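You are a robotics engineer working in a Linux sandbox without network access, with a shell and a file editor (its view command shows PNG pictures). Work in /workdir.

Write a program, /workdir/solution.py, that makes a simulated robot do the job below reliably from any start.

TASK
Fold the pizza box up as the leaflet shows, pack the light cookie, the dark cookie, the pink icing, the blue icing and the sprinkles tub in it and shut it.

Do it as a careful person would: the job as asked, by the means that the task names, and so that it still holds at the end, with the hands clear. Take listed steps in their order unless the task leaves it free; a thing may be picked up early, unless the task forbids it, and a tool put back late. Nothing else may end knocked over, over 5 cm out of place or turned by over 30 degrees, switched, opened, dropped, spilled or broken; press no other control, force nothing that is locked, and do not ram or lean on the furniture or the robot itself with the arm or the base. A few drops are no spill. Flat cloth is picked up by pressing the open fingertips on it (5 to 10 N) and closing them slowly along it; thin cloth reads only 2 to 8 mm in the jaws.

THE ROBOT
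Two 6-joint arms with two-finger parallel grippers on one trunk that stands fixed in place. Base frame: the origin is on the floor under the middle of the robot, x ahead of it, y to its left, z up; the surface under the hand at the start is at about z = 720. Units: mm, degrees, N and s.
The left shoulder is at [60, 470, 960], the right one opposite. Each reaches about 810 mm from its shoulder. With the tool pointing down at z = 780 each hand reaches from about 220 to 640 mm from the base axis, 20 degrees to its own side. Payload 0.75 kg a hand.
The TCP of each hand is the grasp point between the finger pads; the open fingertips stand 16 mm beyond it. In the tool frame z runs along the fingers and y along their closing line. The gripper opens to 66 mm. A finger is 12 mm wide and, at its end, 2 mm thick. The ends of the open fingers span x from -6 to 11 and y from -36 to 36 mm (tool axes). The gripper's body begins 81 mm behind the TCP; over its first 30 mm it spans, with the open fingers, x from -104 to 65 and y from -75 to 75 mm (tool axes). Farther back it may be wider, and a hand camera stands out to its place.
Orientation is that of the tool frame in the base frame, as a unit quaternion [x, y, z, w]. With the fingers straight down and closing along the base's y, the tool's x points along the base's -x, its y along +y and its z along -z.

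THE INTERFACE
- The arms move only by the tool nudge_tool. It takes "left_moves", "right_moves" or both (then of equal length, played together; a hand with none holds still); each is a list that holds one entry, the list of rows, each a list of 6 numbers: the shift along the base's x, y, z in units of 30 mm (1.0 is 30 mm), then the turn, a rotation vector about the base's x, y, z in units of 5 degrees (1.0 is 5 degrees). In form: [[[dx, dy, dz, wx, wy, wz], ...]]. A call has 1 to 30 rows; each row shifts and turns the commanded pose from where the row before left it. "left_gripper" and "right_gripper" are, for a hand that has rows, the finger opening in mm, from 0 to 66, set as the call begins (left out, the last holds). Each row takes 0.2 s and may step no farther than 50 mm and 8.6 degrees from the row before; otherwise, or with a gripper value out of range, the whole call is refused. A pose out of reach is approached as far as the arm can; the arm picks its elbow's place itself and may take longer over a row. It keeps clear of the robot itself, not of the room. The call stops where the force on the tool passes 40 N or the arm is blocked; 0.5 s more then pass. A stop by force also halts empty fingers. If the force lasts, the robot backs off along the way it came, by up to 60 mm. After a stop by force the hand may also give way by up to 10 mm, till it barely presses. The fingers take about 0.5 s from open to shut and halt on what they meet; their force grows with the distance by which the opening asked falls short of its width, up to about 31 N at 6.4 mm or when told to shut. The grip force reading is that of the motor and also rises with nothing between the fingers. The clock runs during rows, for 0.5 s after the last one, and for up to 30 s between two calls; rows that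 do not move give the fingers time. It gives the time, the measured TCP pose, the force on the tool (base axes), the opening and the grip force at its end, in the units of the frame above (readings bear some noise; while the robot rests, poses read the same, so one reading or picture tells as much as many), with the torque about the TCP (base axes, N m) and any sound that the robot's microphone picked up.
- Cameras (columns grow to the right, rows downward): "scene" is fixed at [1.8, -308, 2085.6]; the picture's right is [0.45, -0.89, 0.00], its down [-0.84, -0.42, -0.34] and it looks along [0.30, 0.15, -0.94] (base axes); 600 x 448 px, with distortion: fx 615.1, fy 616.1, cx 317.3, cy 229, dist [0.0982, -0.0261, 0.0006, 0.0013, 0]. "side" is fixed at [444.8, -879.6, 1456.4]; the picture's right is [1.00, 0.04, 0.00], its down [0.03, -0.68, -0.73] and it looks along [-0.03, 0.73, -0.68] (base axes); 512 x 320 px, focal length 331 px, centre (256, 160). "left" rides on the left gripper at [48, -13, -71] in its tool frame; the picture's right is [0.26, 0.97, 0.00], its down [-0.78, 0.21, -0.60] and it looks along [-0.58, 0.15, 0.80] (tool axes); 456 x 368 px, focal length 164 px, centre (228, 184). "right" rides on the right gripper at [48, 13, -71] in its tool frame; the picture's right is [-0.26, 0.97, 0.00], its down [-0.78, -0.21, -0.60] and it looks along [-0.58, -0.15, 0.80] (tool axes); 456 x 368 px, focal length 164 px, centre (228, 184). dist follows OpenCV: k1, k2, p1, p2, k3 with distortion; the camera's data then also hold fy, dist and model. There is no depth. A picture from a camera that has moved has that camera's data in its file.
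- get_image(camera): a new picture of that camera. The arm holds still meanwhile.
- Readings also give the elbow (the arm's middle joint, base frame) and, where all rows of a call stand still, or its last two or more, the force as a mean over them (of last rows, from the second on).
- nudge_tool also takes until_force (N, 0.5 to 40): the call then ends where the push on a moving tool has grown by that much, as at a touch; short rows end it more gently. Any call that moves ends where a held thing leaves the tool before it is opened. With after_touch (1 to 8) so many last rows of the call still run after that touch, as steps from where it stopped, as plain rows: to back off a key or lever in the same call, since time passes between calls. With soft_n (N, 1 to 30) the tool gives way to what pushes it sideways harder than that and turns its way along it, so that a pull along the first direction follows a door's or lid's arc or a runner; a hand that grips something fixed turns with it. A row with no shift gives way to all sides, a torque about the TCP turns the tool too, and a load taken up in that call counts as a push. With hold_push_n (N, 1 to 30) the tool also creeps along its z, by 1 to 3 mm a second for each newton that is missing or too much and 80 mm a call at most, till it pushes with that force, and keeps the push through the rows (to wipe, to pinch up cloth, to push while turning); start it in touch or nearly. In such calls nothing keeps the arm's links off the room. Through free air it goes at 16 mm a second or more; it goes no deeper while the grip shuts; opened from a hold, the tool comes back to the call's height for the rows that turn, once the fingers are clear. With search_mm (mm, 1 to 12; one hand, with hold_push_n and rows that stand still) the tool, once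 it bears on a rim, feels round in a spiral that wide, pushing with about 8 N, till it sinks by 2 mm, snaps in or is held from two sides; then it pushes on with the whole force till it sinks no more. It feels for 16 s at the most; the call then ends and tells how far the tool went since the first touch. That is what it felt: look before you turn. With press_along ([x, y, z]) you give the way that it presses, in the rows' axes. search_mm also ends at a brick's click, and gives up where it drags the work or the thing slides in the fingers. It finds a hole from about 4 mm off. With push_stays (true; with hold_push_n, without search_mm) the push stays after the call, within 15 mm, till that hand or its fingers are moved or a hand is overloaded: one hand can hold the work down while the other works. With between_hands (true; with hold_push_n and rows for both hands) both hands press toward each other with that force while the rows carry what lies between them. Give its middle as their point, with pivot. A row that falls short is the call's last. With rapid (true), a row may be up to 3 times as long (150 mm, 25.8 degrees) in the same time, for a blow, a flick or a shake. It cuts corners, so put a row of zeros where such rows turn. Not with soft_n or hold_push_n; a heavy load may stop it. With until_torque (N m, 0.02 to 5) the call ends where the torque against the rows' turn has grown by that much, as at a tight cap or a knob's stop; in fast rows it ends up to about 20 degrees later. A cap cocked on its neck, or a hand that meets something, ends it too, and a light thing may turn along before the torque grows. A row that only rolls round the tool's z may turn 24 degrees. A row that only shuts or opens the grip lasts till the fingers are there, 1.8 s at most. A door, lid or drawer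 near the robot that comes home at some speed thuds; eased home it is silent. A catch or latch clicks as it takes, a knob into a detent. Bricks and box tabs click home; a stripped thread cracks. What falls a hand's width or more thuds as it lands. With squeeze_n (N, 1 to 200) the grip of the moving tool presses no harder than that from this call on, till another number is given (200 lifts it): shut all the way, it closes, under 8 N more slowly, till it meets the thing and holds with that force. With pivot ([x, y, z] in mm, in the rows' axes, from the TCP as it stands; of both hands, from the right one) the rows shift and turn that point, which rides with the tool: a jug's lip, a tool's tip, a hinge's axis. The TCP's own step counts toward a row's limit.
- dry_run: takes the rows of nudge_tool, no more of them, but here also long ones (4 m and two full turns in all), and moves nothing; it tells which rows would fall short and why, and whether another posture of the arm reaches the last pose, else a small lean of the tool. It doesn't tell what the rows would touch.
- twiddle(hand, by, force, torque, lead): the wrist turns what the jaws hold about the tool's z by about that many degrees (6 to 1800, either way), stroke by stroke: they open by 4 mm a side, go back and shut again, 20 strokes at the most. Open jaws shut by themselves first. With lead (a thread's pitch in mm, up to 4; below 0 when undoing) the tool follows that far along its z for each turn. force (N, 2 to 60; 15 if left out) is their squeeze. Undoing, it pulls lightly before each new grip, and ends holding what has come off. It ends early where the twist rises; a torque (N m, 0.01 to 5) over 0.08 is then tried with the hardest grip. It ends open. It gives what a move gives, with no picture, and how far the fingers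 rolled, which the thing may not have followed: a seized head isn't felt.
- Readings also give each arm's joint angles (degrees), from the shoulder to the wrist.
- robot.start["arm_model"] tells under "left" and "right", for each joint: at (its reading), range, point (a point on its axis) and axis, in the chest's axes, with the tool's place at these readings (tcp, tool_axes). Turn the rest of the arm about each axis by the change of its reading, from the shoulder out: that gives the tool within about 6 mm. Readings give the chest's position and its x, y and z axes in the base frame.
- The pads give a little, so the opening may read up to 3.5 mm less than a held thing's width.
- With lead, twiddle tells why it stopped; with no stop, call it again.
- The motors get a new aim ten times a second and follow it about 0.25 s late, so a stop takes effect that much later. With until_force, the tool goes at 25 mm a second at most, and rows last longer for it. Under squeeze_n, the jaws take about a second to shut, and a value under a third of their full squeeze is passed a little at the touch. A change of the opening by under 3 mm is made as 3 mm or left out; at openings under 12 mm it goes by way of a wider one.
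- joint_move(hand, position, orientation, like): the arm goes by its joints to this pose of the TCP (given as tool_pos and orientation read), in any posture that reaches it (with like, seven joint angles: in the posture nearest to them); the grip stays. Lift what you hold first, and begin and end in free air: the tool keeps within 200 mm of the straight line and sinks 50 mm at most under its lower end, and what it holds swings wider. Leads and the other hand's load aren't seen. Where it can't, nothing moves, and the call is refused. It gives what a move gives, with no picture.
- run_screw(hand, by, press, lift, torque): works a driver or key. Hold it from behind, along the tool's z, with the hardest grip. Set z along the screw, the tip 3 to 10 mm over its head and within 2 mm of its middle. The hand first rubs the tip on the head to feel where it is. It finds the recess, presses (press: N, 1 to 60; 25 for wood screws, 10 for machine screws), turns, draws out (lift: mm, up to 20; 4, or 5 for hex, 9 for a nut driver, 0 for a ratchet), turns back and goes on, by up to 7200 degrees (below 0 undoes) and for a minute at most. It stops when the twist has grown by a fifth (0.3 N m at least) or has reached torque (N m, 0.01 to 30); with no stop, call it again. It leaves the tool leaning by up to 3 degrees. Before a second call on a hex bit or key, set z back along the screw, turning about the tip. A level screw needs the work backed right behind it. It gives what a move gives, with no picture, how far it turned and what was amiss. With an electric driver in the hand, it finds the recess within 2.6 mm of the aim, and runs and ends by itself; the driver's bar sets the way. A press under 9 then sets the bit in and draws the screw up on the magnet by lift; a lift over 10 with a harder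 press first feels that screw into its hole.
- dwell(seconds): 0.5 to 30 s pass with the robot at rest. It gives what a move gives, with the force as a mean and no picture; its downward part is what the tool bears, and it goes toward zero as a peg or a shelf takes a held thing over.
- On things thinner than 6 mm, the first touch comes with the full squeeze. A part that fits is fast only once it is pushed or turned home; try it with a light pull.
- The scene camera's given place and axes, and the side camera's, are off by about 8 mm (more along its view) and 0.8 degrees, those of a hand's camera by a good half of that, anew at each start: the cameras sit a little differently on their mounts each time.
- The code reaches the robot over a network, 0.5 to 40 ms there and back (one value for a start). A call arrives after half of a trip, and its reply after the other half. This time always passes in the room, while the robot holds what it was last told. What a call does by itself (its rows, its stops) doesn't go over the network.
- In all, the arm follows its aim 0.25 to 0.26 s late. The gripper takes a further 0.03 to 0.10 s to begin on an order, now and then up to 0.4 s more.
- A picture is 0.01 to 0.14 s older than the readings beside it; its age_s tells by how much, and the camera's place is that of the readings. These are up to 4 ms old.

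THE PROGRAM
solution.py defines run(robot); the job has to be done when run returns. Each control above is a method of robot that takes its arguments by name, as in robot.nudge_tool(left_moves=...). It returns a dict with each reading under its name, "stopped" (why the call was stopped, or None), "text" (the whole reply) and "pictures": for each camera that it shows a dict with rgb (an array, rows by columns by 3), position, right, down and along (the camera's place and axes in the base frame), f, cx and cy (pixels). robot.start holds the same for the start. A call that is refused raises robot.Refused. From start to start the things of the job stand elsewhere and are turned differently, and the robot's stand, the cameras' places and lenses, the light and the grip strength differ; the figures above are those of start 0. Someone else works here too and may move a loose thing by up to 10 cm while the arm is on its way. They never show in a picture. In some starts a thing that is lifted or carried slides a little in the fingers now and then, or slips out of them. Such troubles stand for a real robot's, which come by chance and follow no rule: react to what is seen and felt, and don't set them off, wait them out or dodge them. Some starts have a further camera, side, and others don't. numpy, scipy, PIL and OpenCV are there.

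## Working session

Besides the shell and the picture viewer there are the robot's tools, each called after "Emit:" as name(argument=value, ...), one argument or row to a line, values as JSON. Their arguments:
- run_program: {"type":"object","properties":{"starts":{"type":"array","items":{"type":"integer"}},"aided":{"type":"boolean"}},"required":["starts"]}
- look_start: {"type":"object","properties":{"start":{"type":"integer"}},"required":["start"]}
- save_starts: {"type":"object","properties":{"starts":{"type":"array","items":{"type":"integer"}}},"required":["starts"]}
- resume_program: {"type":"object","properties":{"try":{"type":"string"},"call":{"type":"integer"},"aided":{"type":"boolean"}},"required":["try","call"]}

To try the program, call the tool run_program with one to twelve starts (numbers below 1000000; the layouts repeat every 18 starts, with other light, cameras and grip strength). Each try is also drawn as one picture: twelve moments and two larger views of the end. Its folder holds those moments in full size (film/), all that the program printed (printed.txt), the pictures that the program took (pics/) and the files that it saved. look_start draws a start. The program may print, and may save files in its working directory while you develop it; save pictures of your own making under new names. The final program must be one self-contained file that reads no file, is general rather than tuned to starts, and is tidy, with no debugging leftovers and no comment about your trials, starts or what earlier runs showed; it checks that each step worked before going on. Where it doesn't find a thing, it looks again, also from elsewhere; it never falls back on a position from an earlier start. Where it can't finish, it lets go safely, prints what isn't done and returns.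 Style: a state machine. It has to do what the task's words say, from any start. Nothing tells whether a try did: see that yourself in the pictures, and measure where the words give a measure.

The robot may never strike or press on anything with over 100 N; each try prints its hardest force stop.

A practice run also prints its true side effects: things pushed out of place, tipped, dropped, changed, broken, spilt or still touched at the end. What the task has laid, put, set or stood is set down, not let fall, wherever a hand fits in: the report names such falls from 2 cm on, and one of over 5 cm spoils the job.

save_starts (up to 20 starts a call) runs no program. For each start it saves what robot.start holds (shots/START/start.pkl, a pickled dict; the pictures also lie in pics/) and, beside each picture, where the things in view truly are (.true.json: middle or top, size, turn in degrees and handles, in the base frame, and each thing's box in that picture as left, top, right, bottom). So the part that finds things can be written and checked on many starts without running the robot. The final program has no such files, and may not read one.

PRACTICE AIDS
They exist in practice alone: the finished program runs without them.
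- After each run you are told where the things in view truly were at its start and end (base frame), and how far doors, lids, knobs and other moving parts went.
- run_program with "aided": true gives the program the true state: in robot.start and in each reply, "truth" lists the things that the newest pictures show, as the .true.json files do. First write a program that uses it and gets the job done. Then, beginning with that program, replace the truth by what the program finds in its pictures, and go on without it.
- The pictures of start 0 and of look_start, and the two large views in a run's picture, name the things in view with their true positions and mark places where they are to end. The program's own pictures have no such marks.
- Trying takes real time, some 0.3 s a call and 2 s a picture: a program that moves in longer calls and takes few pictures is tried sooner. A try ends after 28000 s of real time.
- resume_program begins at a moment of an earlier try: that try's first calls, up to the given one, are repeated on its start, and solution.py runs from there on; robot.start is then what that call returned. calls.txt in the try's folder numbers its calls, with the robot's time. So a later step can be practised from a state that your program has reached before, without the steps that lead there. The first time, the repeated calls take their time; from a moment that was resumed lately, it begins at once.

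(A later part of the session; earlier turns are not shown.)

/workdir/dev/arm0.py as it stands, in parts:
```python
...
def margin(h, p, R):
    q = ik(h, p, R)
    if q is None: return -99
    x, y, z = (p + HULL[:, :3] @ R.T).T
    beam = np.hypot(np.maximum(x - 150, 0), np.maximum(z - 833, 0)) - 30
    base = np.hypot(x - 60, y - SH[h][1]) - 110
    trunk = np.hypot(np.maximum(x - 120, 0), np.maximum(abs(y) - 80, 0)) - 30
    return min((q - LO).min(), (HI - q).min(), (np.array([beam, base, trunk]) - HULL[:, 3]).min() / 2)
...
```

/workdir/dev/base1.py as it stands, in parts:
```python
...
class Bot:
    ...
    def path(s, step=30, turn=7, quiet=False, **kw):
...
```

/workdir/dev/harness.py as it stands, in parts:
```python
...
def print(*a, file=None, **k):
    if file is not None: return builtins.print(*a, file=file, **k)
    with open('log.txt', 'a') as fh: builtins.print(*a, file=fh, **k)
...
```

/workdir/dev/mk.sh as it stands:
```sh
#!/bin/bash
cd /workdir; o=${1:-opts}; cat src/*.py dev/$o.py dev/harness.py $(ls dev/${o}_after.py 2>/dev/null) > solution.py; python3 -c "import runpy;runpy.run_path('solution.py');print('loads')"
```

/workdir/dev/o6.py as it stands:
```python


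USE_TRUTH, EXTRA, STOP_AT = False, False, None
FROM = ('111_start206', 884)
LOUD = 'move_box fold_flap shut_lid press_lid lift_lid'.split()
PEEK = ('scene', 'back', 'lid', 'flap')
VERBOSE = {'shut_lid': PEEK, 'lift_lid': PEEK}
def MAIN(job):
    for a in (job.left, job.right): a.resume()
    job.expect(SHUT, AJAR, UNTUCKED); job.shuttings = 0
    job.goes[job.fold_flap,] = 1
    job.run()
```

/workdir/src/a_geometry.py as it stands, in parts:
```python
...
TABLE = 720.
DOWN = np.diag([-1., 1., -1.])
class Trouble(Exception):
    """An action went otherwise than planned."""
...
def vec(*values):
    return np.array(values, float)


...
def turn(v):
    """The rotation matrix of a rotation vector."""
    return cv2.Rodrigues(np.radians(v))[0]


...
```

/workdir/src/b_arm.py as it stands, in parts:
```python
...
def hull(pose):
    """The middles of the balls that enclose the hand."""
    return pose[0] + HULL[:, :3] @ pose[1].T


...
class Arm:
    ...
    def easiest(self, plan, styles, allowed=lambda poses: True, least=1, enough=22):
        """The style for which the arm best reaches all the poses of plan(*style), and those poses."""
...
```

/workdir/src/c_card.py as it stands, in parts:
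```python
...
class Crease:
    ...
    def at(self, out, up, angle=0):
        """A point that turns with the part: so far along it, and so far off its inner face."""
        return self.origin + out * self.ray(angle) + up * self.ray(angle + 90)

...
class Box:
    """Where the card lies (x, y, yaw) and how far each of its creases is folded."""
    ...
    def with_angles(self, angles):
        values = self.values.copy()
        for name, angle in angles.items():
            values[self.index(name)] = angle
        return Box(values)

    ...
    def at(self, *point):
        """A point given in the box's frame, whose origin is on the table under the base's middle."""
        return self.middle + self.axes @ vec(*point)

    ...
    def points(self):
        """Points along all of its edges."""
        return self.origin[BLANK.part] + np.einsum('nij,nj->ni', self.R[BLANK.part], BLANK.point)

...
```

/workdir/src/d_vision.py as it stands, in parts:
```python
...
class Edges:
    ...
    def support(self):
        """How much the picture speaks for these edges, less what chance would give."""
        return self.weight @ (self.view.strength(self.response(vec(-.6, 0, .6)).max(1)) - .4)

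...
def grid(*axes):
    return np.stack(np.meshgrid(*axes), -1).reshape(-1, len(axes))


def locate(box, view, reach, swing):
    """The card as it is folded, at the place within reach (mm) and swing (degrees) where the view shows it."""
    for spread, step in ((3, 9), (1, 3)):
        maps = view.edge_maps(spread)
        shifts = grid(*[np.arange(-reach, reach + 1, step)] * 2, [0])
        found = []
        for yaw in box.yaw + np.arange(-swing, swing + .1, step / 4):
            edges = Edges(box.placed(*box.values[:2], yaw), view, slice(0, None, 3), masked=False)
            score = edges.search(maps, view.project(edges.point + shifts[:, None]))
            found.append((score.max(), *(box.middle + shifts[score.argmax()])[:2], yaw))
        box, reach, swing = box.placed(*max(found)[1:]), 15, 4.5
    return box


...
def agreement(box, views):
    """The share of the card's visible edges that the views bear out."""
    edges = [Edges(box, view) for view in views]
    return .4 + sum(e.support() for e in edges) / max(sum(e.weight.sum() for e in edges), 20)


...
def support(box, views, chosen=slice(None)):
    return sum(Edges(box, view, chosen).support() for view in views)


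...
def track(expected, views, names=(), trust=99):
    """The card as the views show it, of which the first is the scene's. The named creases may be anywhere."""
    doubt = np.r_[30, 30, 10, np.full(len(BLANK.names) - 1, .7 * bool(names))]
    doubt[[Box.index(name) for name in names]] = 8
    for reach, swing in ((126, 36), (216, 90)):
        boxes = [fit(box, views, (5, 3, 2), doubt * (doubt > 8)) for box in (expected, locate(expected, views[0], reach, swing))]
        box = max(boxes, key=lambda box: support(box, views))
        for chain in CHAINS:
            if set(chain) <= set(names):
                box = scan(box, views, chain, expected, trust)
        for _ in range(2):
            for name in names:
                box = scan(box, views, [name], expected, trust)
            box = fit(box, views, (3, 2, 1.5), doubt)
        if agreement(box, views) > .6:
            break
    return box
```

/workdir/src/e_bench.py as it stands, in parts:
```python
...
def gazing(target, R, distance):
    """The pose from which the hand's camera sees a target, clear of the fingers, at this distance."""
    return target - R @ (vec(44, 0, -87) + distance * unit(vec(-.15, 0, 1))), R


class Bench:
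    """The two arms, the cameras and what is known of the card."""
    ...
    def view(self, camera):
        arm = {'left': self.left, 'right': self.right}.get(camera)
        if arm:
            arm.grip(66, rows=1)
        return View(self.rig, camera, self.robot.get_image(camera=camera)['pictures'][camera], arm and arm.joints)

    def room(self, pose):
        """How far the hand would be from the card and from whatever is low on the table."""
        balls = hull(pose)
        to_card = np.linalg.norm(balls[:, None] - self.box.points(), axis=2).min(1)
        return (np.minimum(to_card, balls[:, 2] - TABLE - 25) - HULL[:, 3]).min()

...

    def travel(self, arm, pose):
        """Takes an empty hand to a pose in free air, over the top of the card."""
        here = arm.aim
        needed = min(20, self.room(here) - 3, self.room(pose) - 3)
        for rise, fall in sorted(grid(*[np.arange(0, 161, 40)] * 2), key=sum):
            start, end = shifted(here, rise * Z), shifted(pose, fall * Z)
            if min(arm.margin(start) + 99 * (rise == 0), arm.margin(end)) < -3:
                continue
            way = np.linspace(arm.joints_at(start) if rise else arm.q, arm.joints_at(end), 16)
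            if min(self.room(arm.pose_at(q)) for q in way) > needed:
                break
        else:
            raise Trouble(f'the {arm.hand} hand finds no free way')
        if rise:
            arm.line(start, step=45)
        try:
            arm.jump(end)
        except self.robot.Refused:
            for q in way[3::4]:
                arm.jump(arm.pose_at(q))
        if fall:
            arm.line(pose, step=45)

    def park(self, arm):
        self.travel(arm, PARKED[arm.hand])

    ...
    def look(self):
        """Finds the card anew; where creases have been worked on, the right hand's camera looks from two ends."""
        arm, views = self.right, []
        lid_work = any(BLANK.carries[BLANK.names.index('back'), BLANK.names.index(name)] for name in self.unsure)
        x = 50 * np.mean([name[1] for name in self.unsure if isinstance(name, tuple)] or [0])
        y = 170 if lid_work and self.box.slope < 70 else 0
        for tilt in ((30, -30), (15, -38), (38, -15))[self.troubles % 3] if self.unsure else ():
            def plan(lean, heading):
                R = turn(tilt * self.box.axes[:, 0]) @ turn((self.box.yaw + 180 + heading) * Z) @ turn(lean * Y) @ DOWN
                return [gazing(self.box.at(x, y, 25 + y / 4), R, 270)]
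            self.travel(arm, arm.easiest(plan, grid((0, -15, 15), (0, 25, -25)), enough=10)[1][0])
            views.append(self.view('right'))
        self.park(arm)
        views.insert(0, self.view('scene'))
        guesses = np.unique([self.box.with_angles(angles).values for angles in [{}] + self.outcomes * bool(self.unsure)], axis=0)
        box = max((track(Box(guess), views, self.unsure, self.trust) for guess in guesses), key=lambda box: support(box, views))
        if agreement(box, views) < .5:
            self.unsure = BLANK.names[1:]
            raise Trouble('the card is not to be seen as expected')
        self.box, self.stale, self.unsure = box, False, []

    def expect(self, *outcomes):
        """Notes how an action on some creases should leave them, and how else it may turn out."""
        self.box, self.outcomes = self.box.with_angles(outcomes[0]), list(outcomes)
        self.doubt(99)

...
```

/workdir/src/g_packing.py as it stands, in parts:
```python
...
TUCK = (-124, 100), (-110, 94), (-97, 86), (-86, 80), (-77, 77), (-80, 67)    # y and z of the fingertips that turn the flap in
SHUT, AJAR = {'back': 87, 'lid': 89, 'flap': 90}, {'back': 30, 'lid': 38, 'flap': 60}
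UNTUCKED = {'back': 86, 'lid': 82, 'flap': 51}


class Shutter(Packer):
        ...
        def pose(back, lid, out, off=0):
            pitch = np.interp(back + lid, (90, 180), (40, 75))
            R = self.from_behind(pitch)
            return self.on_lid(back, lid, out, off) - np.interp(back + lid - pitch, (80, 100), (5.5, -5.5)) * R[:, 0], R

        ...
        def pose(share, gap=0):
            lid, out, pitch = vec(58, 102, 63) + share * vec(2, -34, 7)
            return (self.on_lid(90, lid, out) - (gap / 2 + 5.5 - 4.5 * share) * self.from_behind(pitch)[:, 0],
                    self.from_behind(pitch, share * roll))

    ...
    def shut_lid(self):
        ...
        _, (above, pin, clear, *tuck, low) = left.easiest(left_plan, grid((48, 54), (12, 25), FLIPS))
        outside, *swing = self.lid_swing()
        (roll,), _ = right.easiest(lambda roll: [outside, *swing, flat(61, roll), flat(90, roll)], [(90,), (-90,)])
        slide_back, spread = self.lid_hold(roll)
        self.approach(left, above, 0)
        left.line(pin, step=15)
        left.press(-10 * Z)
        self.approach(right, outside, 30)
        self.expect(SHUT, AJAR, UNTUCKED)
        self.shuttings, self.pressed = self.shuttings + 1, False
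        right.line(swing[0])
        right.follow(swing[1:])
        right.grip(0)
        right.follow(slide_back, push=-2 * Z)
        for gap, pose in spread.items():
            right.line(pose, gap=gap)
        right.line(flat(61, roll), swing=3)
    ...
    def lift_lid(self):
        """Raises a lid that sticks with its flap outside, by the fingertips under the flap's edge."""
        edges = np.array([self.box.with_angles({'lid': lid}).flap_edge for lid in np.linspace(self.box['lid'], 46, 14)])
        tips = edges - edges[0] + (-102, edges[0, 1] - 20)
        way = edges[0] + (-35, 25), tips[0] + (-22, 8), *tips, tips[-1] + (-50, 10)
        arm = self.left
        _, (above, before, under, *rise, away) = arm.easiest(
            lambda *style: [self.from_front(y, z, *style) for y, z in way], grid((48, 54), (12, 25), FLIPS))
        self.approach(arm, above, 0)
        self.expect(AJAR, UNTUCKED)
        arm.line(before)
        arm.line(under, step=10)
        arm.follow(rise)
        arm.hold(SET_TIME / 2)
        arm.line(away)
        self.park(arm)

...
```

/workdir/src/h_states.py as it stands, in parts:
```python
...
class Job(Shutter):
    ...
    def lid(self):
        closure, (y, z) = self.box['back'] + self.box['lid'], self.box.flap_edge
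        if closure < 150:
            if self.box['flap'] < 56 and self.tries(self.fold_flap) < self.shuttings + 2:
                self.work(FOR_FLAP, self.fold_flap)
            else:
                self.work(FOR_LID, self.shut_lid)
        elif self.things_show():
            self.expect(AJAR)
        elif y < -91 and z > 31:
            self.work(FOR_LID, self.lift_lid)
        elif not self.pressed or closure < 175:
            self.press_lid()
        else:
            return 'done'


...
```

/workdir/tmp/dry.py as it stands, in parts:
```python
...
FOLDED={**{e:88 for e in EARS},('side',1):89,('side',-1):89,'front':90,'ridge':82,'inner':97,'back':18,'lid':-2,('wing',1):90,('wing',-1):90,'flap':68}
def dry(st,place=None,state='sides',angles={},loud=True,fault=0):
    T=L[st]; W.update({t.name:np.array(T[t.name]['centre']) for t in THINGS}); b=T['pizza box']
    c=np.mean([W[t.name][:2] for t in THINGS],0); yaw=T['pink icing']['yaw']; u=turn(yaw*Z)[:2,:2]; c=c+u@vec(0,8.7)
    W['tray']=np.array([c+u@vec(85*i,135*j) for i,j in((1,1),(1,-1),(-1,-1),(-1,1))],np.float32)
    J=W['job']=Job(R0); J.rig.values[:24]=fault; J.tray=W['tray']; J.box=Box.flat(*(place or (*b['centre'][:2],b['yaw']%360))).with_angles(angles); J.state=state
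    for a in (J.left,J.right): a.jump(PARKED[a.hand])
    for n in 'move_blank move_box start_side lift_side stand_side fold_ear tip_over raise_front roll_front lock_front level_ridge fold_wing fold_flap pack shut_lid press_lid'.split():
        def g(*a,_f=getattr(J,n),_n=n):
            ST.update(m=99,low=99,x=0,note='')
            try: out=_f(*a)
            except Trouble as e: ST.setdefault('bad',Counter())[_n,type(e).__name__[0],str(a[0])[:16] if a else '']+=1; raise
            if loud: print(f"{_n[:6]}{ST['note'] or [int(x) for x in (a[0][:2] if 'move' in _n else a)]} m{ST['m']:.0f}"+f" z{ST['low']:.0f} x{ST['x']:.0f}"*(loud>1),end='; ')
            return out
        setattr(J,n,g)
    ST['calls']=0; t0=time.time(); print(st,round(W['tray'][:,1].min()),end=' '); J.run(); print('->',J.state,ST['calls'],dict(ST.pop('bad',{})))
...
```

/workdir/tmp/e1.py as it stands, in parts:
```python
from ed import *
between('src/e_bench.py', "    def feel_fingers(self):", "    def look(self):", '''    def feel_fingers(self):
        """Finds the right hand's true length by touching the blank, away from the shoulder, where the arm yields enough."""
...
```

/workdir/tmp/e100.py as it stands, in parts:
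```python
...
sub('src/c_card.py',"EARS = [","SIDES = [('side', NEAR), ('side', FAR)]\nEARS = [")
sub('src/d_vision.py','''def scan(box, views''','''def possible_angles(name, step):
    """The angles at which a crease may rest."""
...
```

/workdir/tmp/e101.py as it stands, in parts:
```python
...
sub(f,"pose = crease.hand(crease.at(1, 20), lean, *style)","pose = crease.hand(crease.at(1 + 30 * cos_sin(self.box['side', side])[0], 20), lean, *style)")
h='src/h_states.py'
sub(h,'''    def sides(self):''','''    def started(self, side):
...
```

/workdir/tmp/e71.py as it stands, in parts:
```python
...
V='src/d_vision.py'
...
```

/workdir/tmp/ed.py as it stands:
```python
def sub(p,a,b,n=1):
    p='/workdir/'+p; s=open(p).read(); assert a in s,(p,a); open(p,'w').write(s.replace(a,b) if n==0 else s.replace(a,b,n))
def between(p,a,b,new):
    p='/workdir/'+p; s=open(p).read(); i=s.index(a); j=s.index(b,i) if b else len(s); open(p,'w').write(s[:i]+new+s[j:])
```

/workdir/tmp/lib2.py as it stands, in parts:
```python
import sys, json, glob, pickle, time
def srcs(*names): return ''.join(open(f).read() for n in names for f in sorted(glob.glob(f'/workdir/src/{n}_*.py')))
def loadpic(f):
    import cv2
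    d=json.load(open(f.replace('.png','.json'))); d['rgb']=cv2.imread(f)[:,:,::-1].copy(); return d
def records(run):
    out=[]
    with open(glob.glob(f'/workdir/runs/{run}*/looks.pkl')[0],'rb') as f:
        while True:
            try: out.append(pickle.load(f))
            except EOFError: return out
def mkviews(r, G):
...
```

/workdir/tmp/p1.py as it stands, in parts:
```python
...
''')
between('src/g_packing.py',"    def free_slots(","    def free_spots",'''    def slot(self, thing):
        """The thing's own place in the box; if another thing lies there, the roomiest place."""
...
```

View /workdir/tmp/a.png

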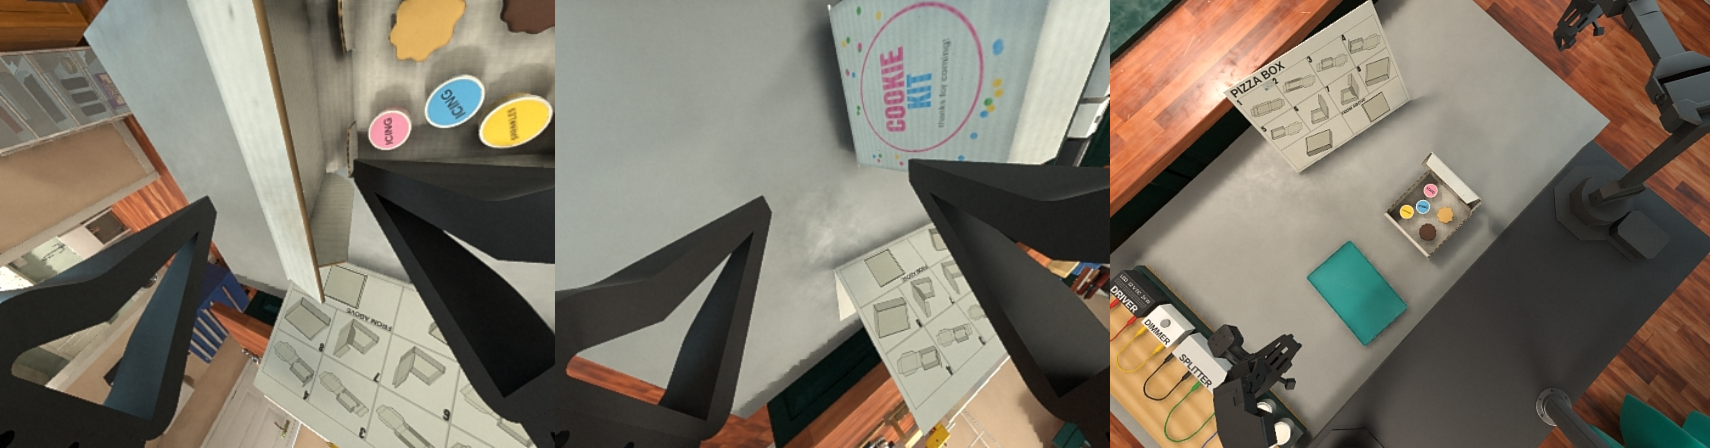

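```bash
cd /workdir && cat > tmp/t80.py <<'E'
from lib2 import *
G={}; exec(srcs(*'abcdefgh'),G); globals().update(G); np.set_printoptions(suppress=True,precision=0,linewidth=200)
R=[r for r in records('115') if r['kind']=='look']
r=R[1]; V=mkviews(r,G); V=V[-1:]+V[:-1]
B=Box(r['expected']); print(r['truth'])
for views in (V,V[:1]):
  for g in (AJAR,dict(back=40,lid=44,flap=58),dict(back=50,lid=50,flap=55),UNTUCKED,SHUT):
    t=time.time(); b=track(B.with_angles(g),views,r['names'],99)
    print(g,b.values[:3],[round(b[n]) for n in g],round(support(b,views)),round(agreement(b,views),2),round(time.time()-t))
  b=Box(r['truth']); print('truth',round(support(b,views)),round(agreement(b,views),2))
E
cd tmp && python3 t80.py
```

```text
[ 374. -149.  179.   90.   82.   98.   49.   51.   53.   91.   90.   89.   89.   91.   90.   89.   89.]
{'back': 30, 'lid': 38, 'flap': 60} [ 369. -147.   92.] [90, 78, 60] 69 0.62 12
{'back': 40, 'lid': 44, 'flap': 58} [ 393. -149.   89.] [75, 95, 69] 63 0.58 11
{'back': 50, 'lid': 50, 'flap': 55} [ 373. -147.  179.] [48, 53, 52] 80 0.67 4
{'back': 86, 'lid': 82, 'flap': 51} [ 383. -143.   93.] [87, 87, 57] 71 0.59 9
{'back': 87, 'lid': 89, 'flap': 90} [ 380. -149.   89.] [87, 78, 94] 70 0.63 10
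truth 69 0.63
{'back': 30, 'lid': 38, 'flap': 60} [ 369. -149.   90.] [90, 92, 60] 65 0.8 7
{'back': 40, 'lid': 44, 'flap': 58} [ 388. -149.   89.] [81, 100, 84] 55 0.72 7
{'back': 50, 'lid': 50, 'flap': 55} [ 374. -148.  179.] [51, 49, 51] 40 0.64 2
{'back': 86, 'lid': 82, 'flap': 51} [ 372. -147.  179.] [40, 62, 50] 41 0.64 1
{'back': 87, 'lid': 89, 'flap': 90} [ 371. -147.  178.] [91, 97, 90] 29 0.61 2
truth 40 0.64
```

```bash
cd /workdir && python3 - <<'E'
import sys; sys.path.insert(0,'tmp')
from ed import *
sub('src/d_vision.py','''    """The card as the views show it, of which the first is the scene's. The named creases may be anywhere."""
''','''    """The card as the views show it, of which the first is the scene's. The named creases may be anywhere.

    With its lid up the box is square from above, so it is then not sought as far as a quarter turn away.
    """
''')
sub('src/d_vision.py','''    for reach, swing in ((126, 36), (216, 90)):''','''    for reach, swing in ((126, 36), (216, 90 if expected.slope < 45 else 45)):''')
sub('src/e_bench.py','''    def room(self, pose):
        """How far the hand would be from the card and from whatever is low on the table."""
        balls = hull(pose)
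        to_card = np.linalg.norm(balls[:, None] - self.box.points(), axis=2).min(1)''','''    def room(self, pose, box=None):
        """How far the hand would be from the card and from whatever is low on the table."""
        balls = hull(pose)
        to_card = np.linalg.norm(balls[:, None] - (box or self.box).points(), axis=2).min(1)''')
between('src/e_bench.py','''        for tilt in ((30, -30)''','''        if agreement(box, views) < .5:''','''        guesses = [Box(values) for values in np.unique(
            [self.box.with_angles(angles).values for angles in [{}] + self.outcomes * bool(self.unsure)], axis=0)]
        for tilt in ((30, -30), (15, -38), (38, -15))[self.troubles % 3] if self.unsure else ():
            def plan(lean, heading, distance):
                R = turn(tilt * self.box.axes[:, 0]) @ turn((self.box.yaw + 180 + heading) * Z) @ turn(lean * Y) @ DOWN
                return [gazing(self.box.at(x, y, 25 + y / 4), R, distance)]

            _, (pose,) = arm.easiest(plan, [(*style, distance) for distance in (270, 320, 370) for style in grid((0, -15, 15), (0, 25, -25))],
                                     lambda poses: min(self.room(poses[0], guess) for guess in guesses) > 10, enough=10)
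            self.travel(arm, pose)
            views.append(self.view('right'))
        self.park(arm)
        views.insert(0, self.view('scene'))
        box = max((track(guess, views, self.unsure, self.trust) for guess in guesses), key=lambda box: support(box, views))
''')
sub('src/g_packing.py','''SHUT, AJAR = {'back': 87, 'lid': 89, 'flap': 90}, {'back': 30, 'lid': 38, 'flap': 60}
UNTUCKED = {'back': 86, 'lid': 82, 'flap': 51}
''','''SHUT, UNTUCKED = {'back': 87, 'lid': 89, 'flap': 90}, {'back': 86, 'lid': 82, 'flap': 51}
AJAR, UPRIGHT = {'back': 30, 'lid': 38, 'flap': 60}, {'back': 50, 'lid': 50, 'flap': 55}
''')
sub('src/g_packing.py','self.expect(SHUT, AJAR, UNTUCKED)','self.expect(SHUT, UNTUCKED, UPRIGHT, AJAR)')
sub('src/g_packing.py','self.expect(AJAR, UNTUCKED)','self.expect(UPRIGHT, AJAR, UNTUCKED)')
sub('src/h_states.py','self.expect(AJAR)','self.expect(UPRIGHT, AJAR)')
E
cd tmp && python3 t80.py; cat > t81.py <<'E'
import sys; sys.argv=sys.argv[:1]
from dry import *
import dry as D
_g=D.gazing
def g(t,R,d):
    D.W['d']=d; return _g(t,R,d)
_t=Bench.travel
def t(s,arm,pose):
    import inspect
    if inspect.stack()[1].function=='look': print('<%d r%.0f m%.0f>'%(np.linalg.norm(pose[0]-s.box.at(0,0,25)),s.room(pose),arm.margin(pose)),end='')
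    return _t(s,arm,pose)
Bench.travel=t
dry(15,loud=1)
E
python3 t81.py
```

```text
[ 374. -149.  179.   90.   82.   98.   49.   51.   53.   91.   90.   89.   89.   91.   90.   89.   89.]
{'back': 30, 'lid': 38, 'flap': 60} [377. -31. 179.] [34, 37, 49] 3 0.41 10
{'back': 40, 'lid': 44, 'flap': 58} [374. -89. 179.] [45, 38, 67] 14 0.45 11
{'back': 50, 'lid': 50, 'flap': 55} [ 373. -147.  179.] [48, 53, 52] 80 0.67 5
{'back': 86, 'lid': 82, 'flap': 51} [ 371. -147.  179.] [86, 72, 68] 35 0.54 9
{'back': 87, 'lid': 89, 'flap': 90} [ 371. -147.  179.] [92, 81, 97] 35 0.53 10
truth 69 0.64
{'back': 30, 'lid': 38, 'flap': 60} [375. -16. 179.] [41, 70, 60] 7 0.43 6
{'back': 40, 'lid': 44, 'flap': 58} [373. -93. 179.] [41, 44, 66] 6 0.43 6
{'back': 50, 'lid': 50, 'flap': 55} [ 374. -148.  179.] [51, 49, 51] 40 0.64 2
{'back': 86, 'lid': 82, 'flap': 51} [ 372. -147.  179.] [40, 62, 50] 41 0.64 2
{'back': 87, 'lid': 89, 'flap': 90} [ 371. -147.  178.] [91, 97, 90] 29 0.61 2
truth 40 0.64
15 -106 move_b[405, -331] m26; start_[1] m10; <185 r119 m24><185 r119 m33>lift_s[1] m17; <185 r119 m24><185 r119 m33>lift_s[1] m19; <185 r112 m24><185 r112 m33>stand_[1] m12; <185 r108 m24><185 r108 m33>start_[-1] m6; <187 r119 m17><187 r119 m47>lift_s[-1] m19; <187 r119 m17><187 r119 m47>lift_s[-1] m20; <187 r109 m17><187 r109 m47>stand_[-1] m19; <187 r105 m17><187 r105 m47>move_b[412, -385] m29; fold_e[1, -1] m15; <185 r98 m42><185 r108 m49>fold_e[-1, -1] m24; <187 r98 m37><187 r105 m44>fold_e[1, 1] m15; <185 r98 m42><185 r99 m49>fold_e[-1, 1] m28; <187 r98 m37><187 r99 m44>tip_ov[-1] m19; <180 r107 m40><180 r110 m47>raise_[] m13; <180 r73 m40><180 r110 m47>roll_f[] m23; <180 r65 m40><180 r110 m47>lock_f[] m25; <180 r97 m40><180 r110 m47>level_[] m31; tip_ov[1] m21; <213 r152 m48><327 r109 m25>move_b[365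, -231] m29; fold_w[-1] m10; <220 r142 m28><331 r98 m50>move_b[405, -227] m21; fold_w[1] m12; <218 r144 m38><330 r100 m39>move_b[402, -223] m21; fold_f[] m5; <213 r152 m34><327 r89 m40>packR t14 m11; packR t0 m16; packR t26 m11; packR t14 m16; packR t26 m9; shut_l[] m7; <180 r88 m19><180 r101 m31>press_[] m31; <180 r97 m19><180 r97 m51>-> done 450 {('start_side', 'U', '1'): 1, ('move_box', 'U', '[ 405. -331.  16'): 1, ('fold_flap', 'U', ''): 1}
```

```bash
cd /workdir && python3 - <<'E'
import sys; sys.path.insert(0,'tmp')
from ed import *
sub('src/d_vision.py','''    for reach, swing in ((126, 36), (216, 90 if expected.slope < 45 else 45)):''','''    found = []
    for reach, swing in ((126, 36), (0, 0), (216, 90 if expected.slope < 45 else 45)):''')
sub('src/d_vision.py','''        if agreement(box, views) > .6:
            break
    return box''','''        found.append(box)
        if agreement(box, views) > .6:
            break
    return max(found, key=lambda box: support(box, views))''')
sub('src/e_bench.py','''    def room(self, pose, box=None):''','''    def room(self, pose):''')
sub('src/e_bench.py','(box or self.box).points()','self.box.points()')
between('src/e_bench.py','''        for tilt in ((30, -30)''','''            views.append(self.view('right'))
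        self.park(arm)''','''        distance = max(270, max(guess.points()[:, 2].max() for guess in guesses) - TABLE + 130)
        for tilt in ((30, -30), (15, -38), (38, -15))[self.troubles % 3] if self.unsure else ():
            def plan(lean, heading):
                R = turn(tilt * self.box.axes[:, 0]) @ turn((self.box.yaw + 180 + heading) * Z) @ turn(lean * Y) @ DOWN
                return [gazing(self.box.at(x, y, 25 + y / 4), R, distance)]
            self.travel(arm, arm.easiest(plan, grid((0, -15, 15), (0, 25, -25)), enough=10)[1][0])
''')
E
cd tmp && python3 t80.py; python3 t81.py | tail -c 700; sed -n '/def look/,/def expect/p' ../src/e_bench.py
```

```text
[ 374. -149.  179.   90.   82.   98.   49.   51.   53.   91.   90.   89.   89.   91.   90.   89.   89.]
{'back': 30, 'lid': 38, 'flap': 60} [ 372. -148.  179.] [58, 41, 54] 46 0.55 14
{'back': 40, 'lid': 44, 'flap': 58} [ 372. -148.  179.] [58, 42, 54] 45 0.55 14
{'back': 50, 'lid': 50, 'flap': 55} [ 373. -147.  179.] [48, 53, 52] 80 0.67 4
{'back': 86, 'lid': 82, 'flap': 51} [ 371. -147.  179.] [86, 72, 68] 35 0.54 13
{'back': 87, 'lid': 89, 'flap': 90} [ 371. -147.  179.] [92, 81, 97] 35 0.53 14
truth 70 0.64
{'back': 30, 'lid': 38, 'flap': 60} [ 372. -148.  179.] [62, 36, 53] 40 0.64 4
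{'back': 40, 'lid': 44, 'flap': 58} [ 375. -148.  179.] [42, 60, 51] 40 0.64 4
{'back': 50, 'lid': 50, 'flap': 55} [ 374. -148.  179.] [51, 49, 51] 40 0.64 2
{'back': 86, 'lid': 82, 'flap': 51} [ 372. -147.  179.] [40, 62, 50] 41 0.64 2
{'back': 87, 'lid': 89, 'flap': 90} [ 371. -147.  178.] [91, 97, 90] 29 0.61 2
truth 40 0.64
37><187 r99 m44>tip_ov[-1] m19; <180 r107 m40><180 r110 m47>raise_[] m13; <180 r73 m40><180 r110 m47>roll_f[] m23; <180 r65 m40><180 r110 m47>lock_f[] m25; <180 r97 m40><180 r110 m47>level_[] m31; tip_ov[1] m21; <213 r152 m48><327 r109 m25>move_b[365, -231] m29; fold_w[-1] m10; <220 r142 m28><331 r98 m50>move_b[405, -227] m21; fold_w[1] m12; <218 r144 m38><330 r100 m39>move_b[402, -223] m21; fold_f[] m5; <213 r152 m34><327 r89 m40>packR t14 m11; packR t0 m16; packR t26 m11; packR t14 m16; packR t26 m9; shut_l[] m7; <274 r170 m22><274 r187 m44>press_[] m31; <180 r97 m19><180 r97 m51>-> done 450 {('start_side', 'U', '1'): 1, ('move_box', 'U', '[ 405. -331.  16'): 1, ('fold_flap', 'U', ''): 1}
    def look(self):
        """Finds the card anew; where creases have been worked on, the right hand's camera looks from two ends."""
        arm, views = self.right, []
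        lid_work = any(BLANK.carries[BLANK.names.index('back'), BLANK.names.index(name)] for name in self.unsure)
        x = 50 * np.mean([name[1] for name in self.unsure if isinstance(name, tuple)] or [0])
        y = 170 if lid_work and self.box.slope < 70 else 0
        guesses = [Box(values) for values in np.unique(
            [self.box.with_angles(angles).values for angles in [{}] + self.outcomes * bool(self.unsure)], axis=0)]
        distance = max(270, max(guess.points()[:, 2].max() for guess in guesses) - TABLE + 130)
        for tilt in ((30, -30), (15, -38), (38, -15))[self.troubles % 3] if self.unsure else ():
            def plan(lean, heading):
                R = turn(tilt * self.box.axes[:, 0]) @ turn((self.box.yaw + 180 + heading) * Z) @ turn(lean * Y) @ DOWN
                return [gazing(self.box.at(x, y, 25 + y / 4), R, distance)]
            self.travel(arm, arm.easiest(plan, grid((0, -15, 15), (0, 25, -25)), enough=10)[1][0])
            views.append(self.view('right'))
        self.park(arm)
        views.insert(0, self.view('scene'))
        box = max((track(guess, views, self.unsure, self.trust) for guess in guesses), key=lambda box: support(box, views))
        if agreement(box, views) < .5:
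            self.unsure = BLANK.names[1:]
            raise Trouble('the card is not to be seen as expected')
        self.box, self.stale, self.unsure = box, False, []

    def expect(self, *outcomes):
```

```bash
cd /workdir && sed -i 's/job.expect(SHUT, AJAR, UNTUCKED)/job.expect(SHUT, UNTUCKED, UPRIGHT, AJAR)/' dev/o6.py && dev/mk.sh o6
```

```text
loads
```

Emit:
resume_program(
  try="110_start206",
  call=878,
  aided=true,
)

```text
start 206: the program ran to its end; ended at 1747 s after 105 calls; force stops 0; side effects: none; picture: runs/116_start206/film.png
truly, at the start (base frame, mm): pizza box middle [401.0, -181.0, 721.0], turned 153.0 degrees; light cookie middle [286.0, 213.0, 732.0], turned -95.0 degrees; pizza box inside top [401.0, -183.0, 723.0], turned 153.0 degrees; dark cookie middle [292.0, 136.0, 732.0], turned -75.0 degrees; pink icing middle [373.0, 205.0, 735.0], turned -95.0 degrees; blue icing middle [376.0, 128.0, 735.0], turned -95.0 degrees; sprinkles tub middle [452.0, 160.0, 735.0], turned -95.0 degrees; teal party tray middle [365.0, 168.0, 725.0], turned -95.0 degrees; pizza box right side middle [298.0, -129.0, 721.0], turned to 0.0 degrees (shut 90.0, open 0.0); pizza box right front ear middle [354.0, -20.0, 721.0], turned to -0.0 degrees (shut 90.0, open 0.0); pizza box front wall middle [456.0, -74.0, 721.0], turned to -0.0 degrees (shut 90.0, open 0.0); pizza box wall top middle [469.0, -49.0, 721.0], turned to -0.0 degrees (shut 90.0, open 0.0); pizza box right back ear middle [244.0, -236.0, 721.0], turned to 0.0 degrees (shut 90.0, open 0.0); pizza box inner wall middle [481.0, -25.0, 721.0], turned to 0.0 degrees (shut 90.0, open 0.0); pizza box back wall middle [347.0, -289.0, 721.0], turned to -0.0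 degrees (shut 90.0, open 0.0); pizza box left side middle [505.0, -234.0, 721.0], turned to 0.0 degrees (shut 90.0, open 0.0)
truly, at the end (base frame, mm): pizza box middle [401.0, -208.0, 721.0], turned -174.0 degrees; light cookie middle [366.0, -242.0, 731.0], turned -35.0 degrees; pizza box inside top [401.0, -209.0, 723.0], turned -174.0 degrees; dark cookie middle [360.0, -167.0, 731.0], turned -31.0 degrees; pink icing middle [452.0, -257.0, 734.0], turned -167.0 degrees; blue icing middle [428.0, -207.0, 734.0], turned -140.0 degrees; sprinkles tub middle [447.0, -159.0, 734.0], turned -154.0 degrees; teal party tray middle [368.0, 165.0, 725.0], turned -95.0 degrees; pizza box lid middle [412.0, -319.0, 848.0], turned to 51.2 degrees (shut 90.0, open 0.0); pizza box lid flap middle [409.0, -286.0, 946.0], turned to 54.3 degrees (shut 90.0, open 0.0); pizza box right lid wing middle [323.0, -309.0, 848.0], turned to 89.4 degrees (shut 90.0, open 0.0); pizza box left lid wing middle [497.0, -291.0, 848.0], turned to 88.7 degrees (shut 90.0, open 0.0); lighting board middle [535.0, 665.0, 767.0], turned -180.0 degrees; pizza box back wall middle [412.0, -320.0, 740.0], turned to 48.9 degrees (shut 90.0, open 0.0); pizza box right back ear middle [347.0, -307.0, 745.0], turned to 88.9 degrees (shut 90.0, open 0.0)
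truly, parts that move: pizza box right side turns from 90 (shut) to 0 (open) degrees: 0 at the start, 0 to 90.9 on the way, 90.9 at the end; pizza box right front ear turns from 90 (shut) to 0 (open) degrees: -0 at the start, -0 to -0 on the way, -0 at the end; pizza box front wall turns from 90 (shut) to 0 (open) degrees: -0 at the start, -0 to 89.5 on the way, 89.5 at the end; pizza box wall top turns from 90 (shut) to 0 (open) degrees: -0 at the start, -0 to 81.6 on the way, 81.6 at the end; pizza box right back ear turns from 90 (shut) to 0 (open) degrees: 0 at the start, 0 to 88.9 on the way, 88.9 at the end; pizza box inner wall turns from 90 (shut) to 0 (open) degrees: 0 at the start, 0 to 97.5 on the way, 97.5 at the end; pizza box back wall turns from 90 (shut) to 0 (open) degrees: -0 at the start, -0 to 86.2 on the way, 48.9 at the end; pizza box left side turns from 90 (shut) to 0 (open) degrees: 0 at the start, 0 to 91 on the way, 90 at the end
```

```bash
cd /workdir; cut -c1-150 runs/116*/log.txt
```

```text
restored 111_start206 1366.8 lid
   moved [ 2  1 -3] err [ 0.3  0.6 -0.1] in=91(+5) ba=86(+0) li=81(-0) fl=51(+1)
1493s#893 lift_lid
1512s#895 l [  33 -481  267] e [0 0 1] F [-2  1  0] g 0.0 0.0 21.8 ba=86? li=81? fl=51
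1516s#899 l [   0 -123   51] e [0 1 0] F [  7 -11   6] g  0.0 21.5 ba=86 li=81 fl=51
1517s#901 l [   1 -102   43] e [1 0 0] F [  7 -10   5] g  0.0 20.8 ba=49 li=81? fl=51? d[ 0 -1  0] t0 z721.0
1520s#903 l [ -1 -55 160] e [-1  2 -1] F [ 11 -18  -1] g  0.0 20.9 ba=49? li=51 fl=54 d[ 0 -1  0] t0 z721.0
1526s#906 l [  -1 -106  172] e [-1  0  1] F [-12  16  -2] g  0.0 21.0 ba=49? li=51 fl=54 d[ 0 -1  0] t0 z721.0
   moved [ 0 -1  0] err [-0.2  0.7 -0.1] ba=49(+0) li=51(-0) fl=54(+1)
1538s#917 move_box [ 402. -205.  187.]
lid: the right hand finds no free way
   moved [ 0  1 -1] err [-1.2 -0.1 -0.1] ba=49(+1) li=51(-1) fl=54(+1)
1595s#941 fold_flap
1595s#941 move_box [ 402. -205.  187.]
lid: the right hand finds no free way
   moved [1 0 0] err [-0.5 -0.6 -0.1] ba=49(+1) li=51(+0) fl=54(-5)
1630s#953 fold_flap
1630s#953 move_box [ 417. -220.  193.]
lid: the right hand finds no free way
   moved [0 1 0] err [-0.5 -0.8 -0. ] ba=49(+3) li=51(-3) fl=54(+4)
1660s#965 move_box [ 370. -150.  183.]
lid: the right hand finds no free way
   moved [0 1 0] err [-1.  -0.3 -0.2] ba=49(+1) li=51(-1) fl=54(+1)
1689s#976 move_box [ 370. -150.  183.]
lid: the right hand finds no free way
   moved [1 0 0] err [-0.1 -1.  -0.1] ba=49(-2) li=51(+3) fl=54(-3)
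1728s#988 move_box [ 370. -150.  183.]
lid: the right hand finds no free way
Not done: lid
1747s#989 end lid cpu 154
```

```bash
cd /workdir && python3 - <<'E'
import sys; sys.path.insert(0,'tmp')
from ed import *
sub('src/e_bench.py','np.arange(0, 161, 40)] * 2','np.arange(0, 241, 40)] * 2')
sub('src/h_states.py','''            if self.box['flap'] < 56 and self.tries''','''            if self.box['flap'] < 56 and closure < 80 and self.tries''')
E
cat > tmp/t82.py <<'E'
import sys; sys.argv=sys.argv[:1]
from dry import *
import dry as D
for back,lid,flap in ((49,51,54),(55,56,54),(40,44,50),(30,38,50),(35,40,45),(86,82,51),(87,86,30)):
  for place in ((374,-149,179),(410,-200,190),(340,-100,170)):
    print(back,lid,flap,place,end=' '); dry(8,place,'lid',{**FOLDED,'back':back,'lid':lid,'flap':flap})
E
cd tmp; sed -i 's/fold_flap pack shut_lid/fold_flap lift_lid pack shut_lid/' dry.py; python3 t82.py; cd ..; dev/mk.sh o6
```

```text
49 51 54 (374, -149, 179) 8 71 shut_l[] m12; press_[] m25; -> done 40 {}
49 51 54 (410, -200, 190) 8 71 lid: the right hand finds no free way
lid: the right hand finds no free way
lid: the right hand finds no free way
lid: the right hand finds no free way
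lid: the right hand finds no free way
lid: the right hand finds no free way
lid: the right hand finds no free way
Not done: lid
-> lid 13 {('move_box', 'T', '[ 370. -150.  18'): 7}
49 51 54 (340, -100, 170) 8 71 move_b[370, -150] m9; shut_l[] m8; press_[] m26; -> done 51 {}
55 56 54 (374, -149, 179) 8 71 shut_l[] m12; press_[] m25; -> done 40 {}
55 56 54 (410, -200, 190) 8 71 move_b[370, -150] m12; shut_l[] m8; press_[] m26; -> done 50 {}
55 56 54 (340, -100, 170) 8 71 move_b[370, -150] m10; shut_l[] m8; press_[] m26; -> done 49 {}
40 44 50 (374, -149, 179) 8 71 shut_l[] m12; press_[] m25; -> done 40 {}
40 44 50 (410, -200, 190) 8 71 move_b[370, -150] m17; shut_l[] m8; press_[] m26; -> done 51 {}
40 44 50 (340, -100, 170) 8 71 move_b[370, -150] m19; shut_l[] m8; press_[] m26; -> done 50 {}
30 38 50 (374, -149, 179) 8 71 move_b[402, -205] m17; fold_f[] m14; move_b[370, -150] m19; shut_l[] m8; press_[] m26; -> done 79 {}
30 38 50 (410, -200, 190) 8 71 fold_f[] m14; move_b[370, -150] m18; shut_l[] m8; press_[] m26; -> done 69 {}
30 38 50 (340, -100, 170) 8 71 move_b[402, -205] m20; fold_f[] m14; move_b[370, -150] m19; shut_l[] m8; press_[] m26; -> done 78 {}
35 40 45 (374, -149, 179) 8 71 move_b[402, -205] m17; fold_f[] m14; move_b[370, -150] m19; shut_l[] m8; press_[] m26; -> done 79 {}
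35 40 45 (410, -200, 190) 8 71 fold_f[] m14; move_b[370, -150] m17; shut_l[] m8; press_[] m26; -> done 69 {}
35 40 45 (340, -100, 170) 8 71 move_b[402, -205] m19; fold_f[] m14; move_b[370, -150] m19; shut_l[] m8; press_[] m26; -> done 78 {}
86 82 51 (374, -149, 179) 8 71 lift_l[] m11; shut_l[] m12; press_[] m25; -> done 52 {}
86 82 51 (410, -200, 190) 8 71 move_b[370, -150] m18; lift_l[] m6; shut_l[] m8; press_[] m26; -> done 60 {}
86 82 51 (340, -100, 170) 8 71 move_b[370, -150] m19; lift_l[] m6; shut_l[] m8; press_[] m26; -> done 60 {}
87 86 30 (374, -149, 179) 8 71 lift_l[] m10; shut_l[] m12; press_[] m25; -> done 52 {}
87 86 30 (410, -200, 190) 8 71 move_b[370, -150] m18; lift_l[] m6; shut_l[] m8; press_[] m26; -> done 60 {}
87 86 30 (340, -100, 170) 8 71 move_b[370, -150] m19; lift_l[] m6; shut_l[] m8; press_[] m26; -> done 60 {}
loads
```

```bash
cd /workdir && python3 - <<'E'
import sys; sys.path.insert(0,'tmp')
from ed import *
sub('src/e_bench.py','''    def travel(self, arm, pose):
        """Takes an empty hand to a pose in free air, over the top of the card."""''','''    def travel(self, arm, pose, detour=True):
        """Takes an empty hand to a pose in free air, over the top of the card; if need be, by way of a point high above it."""''')
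sub('src/e_bench.py','''        else:
            raise Trouble(f'the {arm.hand} hand finds no free way')
''','''        else:
            if not detour:
                raise Trouble(f'the {arm.hand} hand finds no free way')
            self.travel(arm, (self.box.at(0, 0, 290), DOWN), False)
            return self.travel(arm, pose, False)
''')
E
cd tmp; cat > t83.py <<'E'
import sys; sys.argv=sys.argv[:1]
from dry import *
import dry as D
rng=np.random.default_rng(1)
for k in range(40):
    back,lid,flap=((49,51,54),(55,56,54),(44,46,50))[k%3]; place=tuple((vec(380,-170,183)+rng.uniform(-1,1,3)*(45,70,14)).round())
    print(back,lid,flap,[int(p) for p in place],end=' '); dry(8,place,'lid',{**FOLDED,'back':back,'lid':lid,'flap':flap},loud=False)
E
python3 t83.py | sort | uniq -c | awk '{$1="";print}' | cut -c1-120; cd ..; dev/mk.sh o6
```

```text
 -> done 43 {}
 44 46 50 [345, -151, 180] 8 71 -> done 40 {}
 44 46 50 [350, -187, 178] 8 71 -> done 51 {}
 44 46 50 [360, -239, 187] 8 71 -> done 50 {}
 44 46 50 [366, -164, 174] 8 71 -> done 40 {}
 44 46 50 [376, -221, 180] 8 71 -> done 50 {}
 44 46 50 [388, -204, 193] 8 71 -> done 50 {}
 44 46 50 [398, -222, 180] 8 71 -> done 50 {}
 44 46 50 [405, -154, 195] 8 71 -> done 51 {}
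 44 46 50 [406, -213, 191] 8 71 -> done 50 {}
 44 46 50 [409, -116, 187] 8 71 -> done 50 {}
 44 46 50 [409, -183, 184] 8 71 -> done 50 {}
 44 46 50 [422, -139, 184] 8 71 -> done 50 {}
 44 46 50 [422, -219, 183] 8 71 -> done 50 {}
 49 51 54 [337, -135, 184] 8 71 -> done 40 {}
 49 51 54 [339, -166, 182] 8 71 -> done 40 {}
 49 51 54 [352, -229, 193] 8 71 -> done 51 {}
 49 51 54 [353, -203, 190] 8 71 -> done 51 {}
 49 51 54 [357, -132, 175] 8 71 lid: the right hand finds no way to reach the work
 49 51 54 [360, -218, 196] 8 71 -> done 52 {}
 49 51 54 [373, -147, 182] 8 71 -> done 40 {}
 49 51 54 [381, -107, 173] 8 71 -> done 51 {}
 49 51 54 [381, -168, 190] 8 71 -> done 40 {}
 49 51 54 [397, -215, 180] 8 71 -> done 51 {}
 49 51 54 [400, -123, 177] 8 71 -> done 51 {}
 49 51 54 [400, -148, 181] 8 71 -> done 40 {}
 49 51 54 [416, -181, 186] 8 71 -> done 50 {}
 49 51 54 [425, -206, 176] 8 71 -> done 52 {}
 55 56 54 [336, -203, 181] 8 71 -> done 50 {}
 55 56 54 [337, -146, 195] 8 71 -> done 50 {}
 55 56 54 [341, -150, 193] 8 71 lid: the right hand finds no way to reach the work
 55 56 54 [342, -204, 190] 8 71 -> done 51 {}
 55 56 54 [348, -125, 188] 8 71 -> done 50 {('shut_lid', 'U', ''): 1}
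 55 56 54 [354, -150, 192] 8 71 -> done 40 {}
 55 56 54 [360, -172, 196] 8 71 -> done 50 {}
 55 56 54 [365, -130, 177] 8 71 lid: the right hand finds no way to reach the work
 55 56 54 [381, -224, 186] 8 71 -> done 50 {}
 55 56 54 [410, -231, 192] 8 71 -> done 50 {}
 55 56 54 [413, -117, 182] 8 71 -> done 50 {}
 55 56 54 [413, -152, 192] 8 71 -> done 50 {}
 55 56 54 [420, -196, 181] 8 71 -> done 50 {}
loads
```

```bash
cd /workdir && python3 - <<'E'
import sys; sys.path.insert(0,'tmp')
from ed import *
sub('src/e_bench.py','grid((0, -15, 15), (0, 25, -25)), enough=10)','grid((0, -15, 15), (0, 25, -25, 60, -60)), enough=10)')
E
cd tmp; python3 t83.py | grep -v 'done' | cut -c1-120; cd ..; dev/mk.sh o6
```

```text
loads
```

Emit:
resume_program(
  try="110_start206",
  call=878,
  aided=true,
)

```text
start 206: the program ran to its end; ended at 1834 s after 212 calls; force stops 0; side effects: none; picture: runs/117_start206/film.png
truly, at the start (base frame, mm): pizza box middle [401.0, -181.0, 721.0], turned 153.0 degrees; light cookie middle [286.0, 213.0, 732.0], turned -95.0 degrees; pizza box inside top [401.0, -183.0, 723.0], turned 153.0 degrees; dark cookie middle [292.0, 136.0, 732.0], turned -75.0 degrees; pink icing middle [373.0, 205.0, 735.0], turned -95.0 degrees; blue icing middle [376.0, 128.0, 735.0], turned -95.0 degrees; sprinkles tub middle [452.0, 160.0, 735.0], turned -95.0 degrees; teal party tray middle [365.0, 168.0, 725.0], turned -95.0 degrees; pizza box right side middle [298.0, -129.0, 721.0], turned to 0.0 degrees (shut 90.0, open 0.0); pizza box right front ear middle [354.0, -20.0, 721.0], turned to -0.0 degrees (shut 90.0, open 0.0); pizza box front wall middle [456.0, -74.0, 721.0], turned to -0.0 degrees (shut 90.0,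 open 0.0); pizza box wall top middle [469.0, -49.0, 721.0], turned to -0.0 degrees (shut 90.0, open 0.0); pizza box right back ear middle [244.0, -236.0, 721.0], turned to 0.0 degrees (shut 90.0, open 0.0); pizza box inner wall middle [481.0, -25.0, 721.0], turned to 0.0 degrees (shut 90.0, open 0.0); pizza box back wall middle [347.0, -289.0, 721.0], turned to -0.0 degrees (shut 90.0, open 0.0); pizza box left side middle [505.0, -234.0, 721.0], turned to 0.0 degrees (shut 90.0, open 0.0)
truly, at the end (base frame, mm): pizza box middle [359.0, -41.0, 721.0], turned -179.0 degrees; light cookie middle [322.0, -84.0, 731.0], turned -40.0 degrees; pizza box inside top [359.0, -42.0, 723.0], turned -179.0 degrees; dark cookie middle [321.0, -9.0, 731.0], turned -35.0 degrees; blue icing middle [388.0, -54.0, 734.0], turned -144.0 degrees; sprinkles tub middle [411.0, -8.0, 734.0], turned -158.0 degrees; teal party tray middle [368.0, 165.0, 725.0], turned -95.0 degrees; pizza box wall top middle [358.0, 53.0, 770.0], turned to 86.7 degrees (shut 90.0, open 0.0); pizza box front wall middle [358.0, 56.0, 746.0], turned to 89.4 degrees (shut 90.0, open 0.0); pizza box inner wall middle [358.0, 49.0, 746.0], turned to 92.5 degrees (shut 90.0, open 0.0); lighting board middle [535.0, 665.0, 767.0], turned -180.0 degrees; pizza box lid flap middle [360.0, -97.0, 941.0], turned to 57.2 degrees (shut 90.0, open 0.0)
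truly, parts that move: pizza box right side turns from 90 (shut) to 0 (open) degrees: 0 at the start, 0 to 91.6 on the way, 91.6 at the end; pizza box right front ear turns from 90 (shut) to 0 (open) degrees: -0 at the start, -0 to -0 on the way, -0 at the end; pizza box front wall turns from 90 (shut) to 0 (open) degrees: -0 at the start, -0 to 90.5 on the way, 89.4 at the end; pizza box wall top turns from 90 (shut) to 0 (open) degrees: -0 at the start, -0 to 86.7 on the way, 86.7 at the end; pizza box right back ear turns from 90 (shut) to 0 (open) degrees: 0 at the start, 0 to 89.7 on the way, 89.4 at the end; pizza box inner wall turns from 90 (shut) to 0 (open) degrees: 0 at the start, 0 to 97.5 on the way, 92.5 at the end; pizza box back wall turns from 90 (shut) to 0 (open) degrees: -0 at the start, -0 to 86.2 on the way, 52.4 at the end; pizza box left side turns from 90 (shut) to 0 (open) degrees: 0 at the start, 0 to 91 on the way, 90.7 at the end
```

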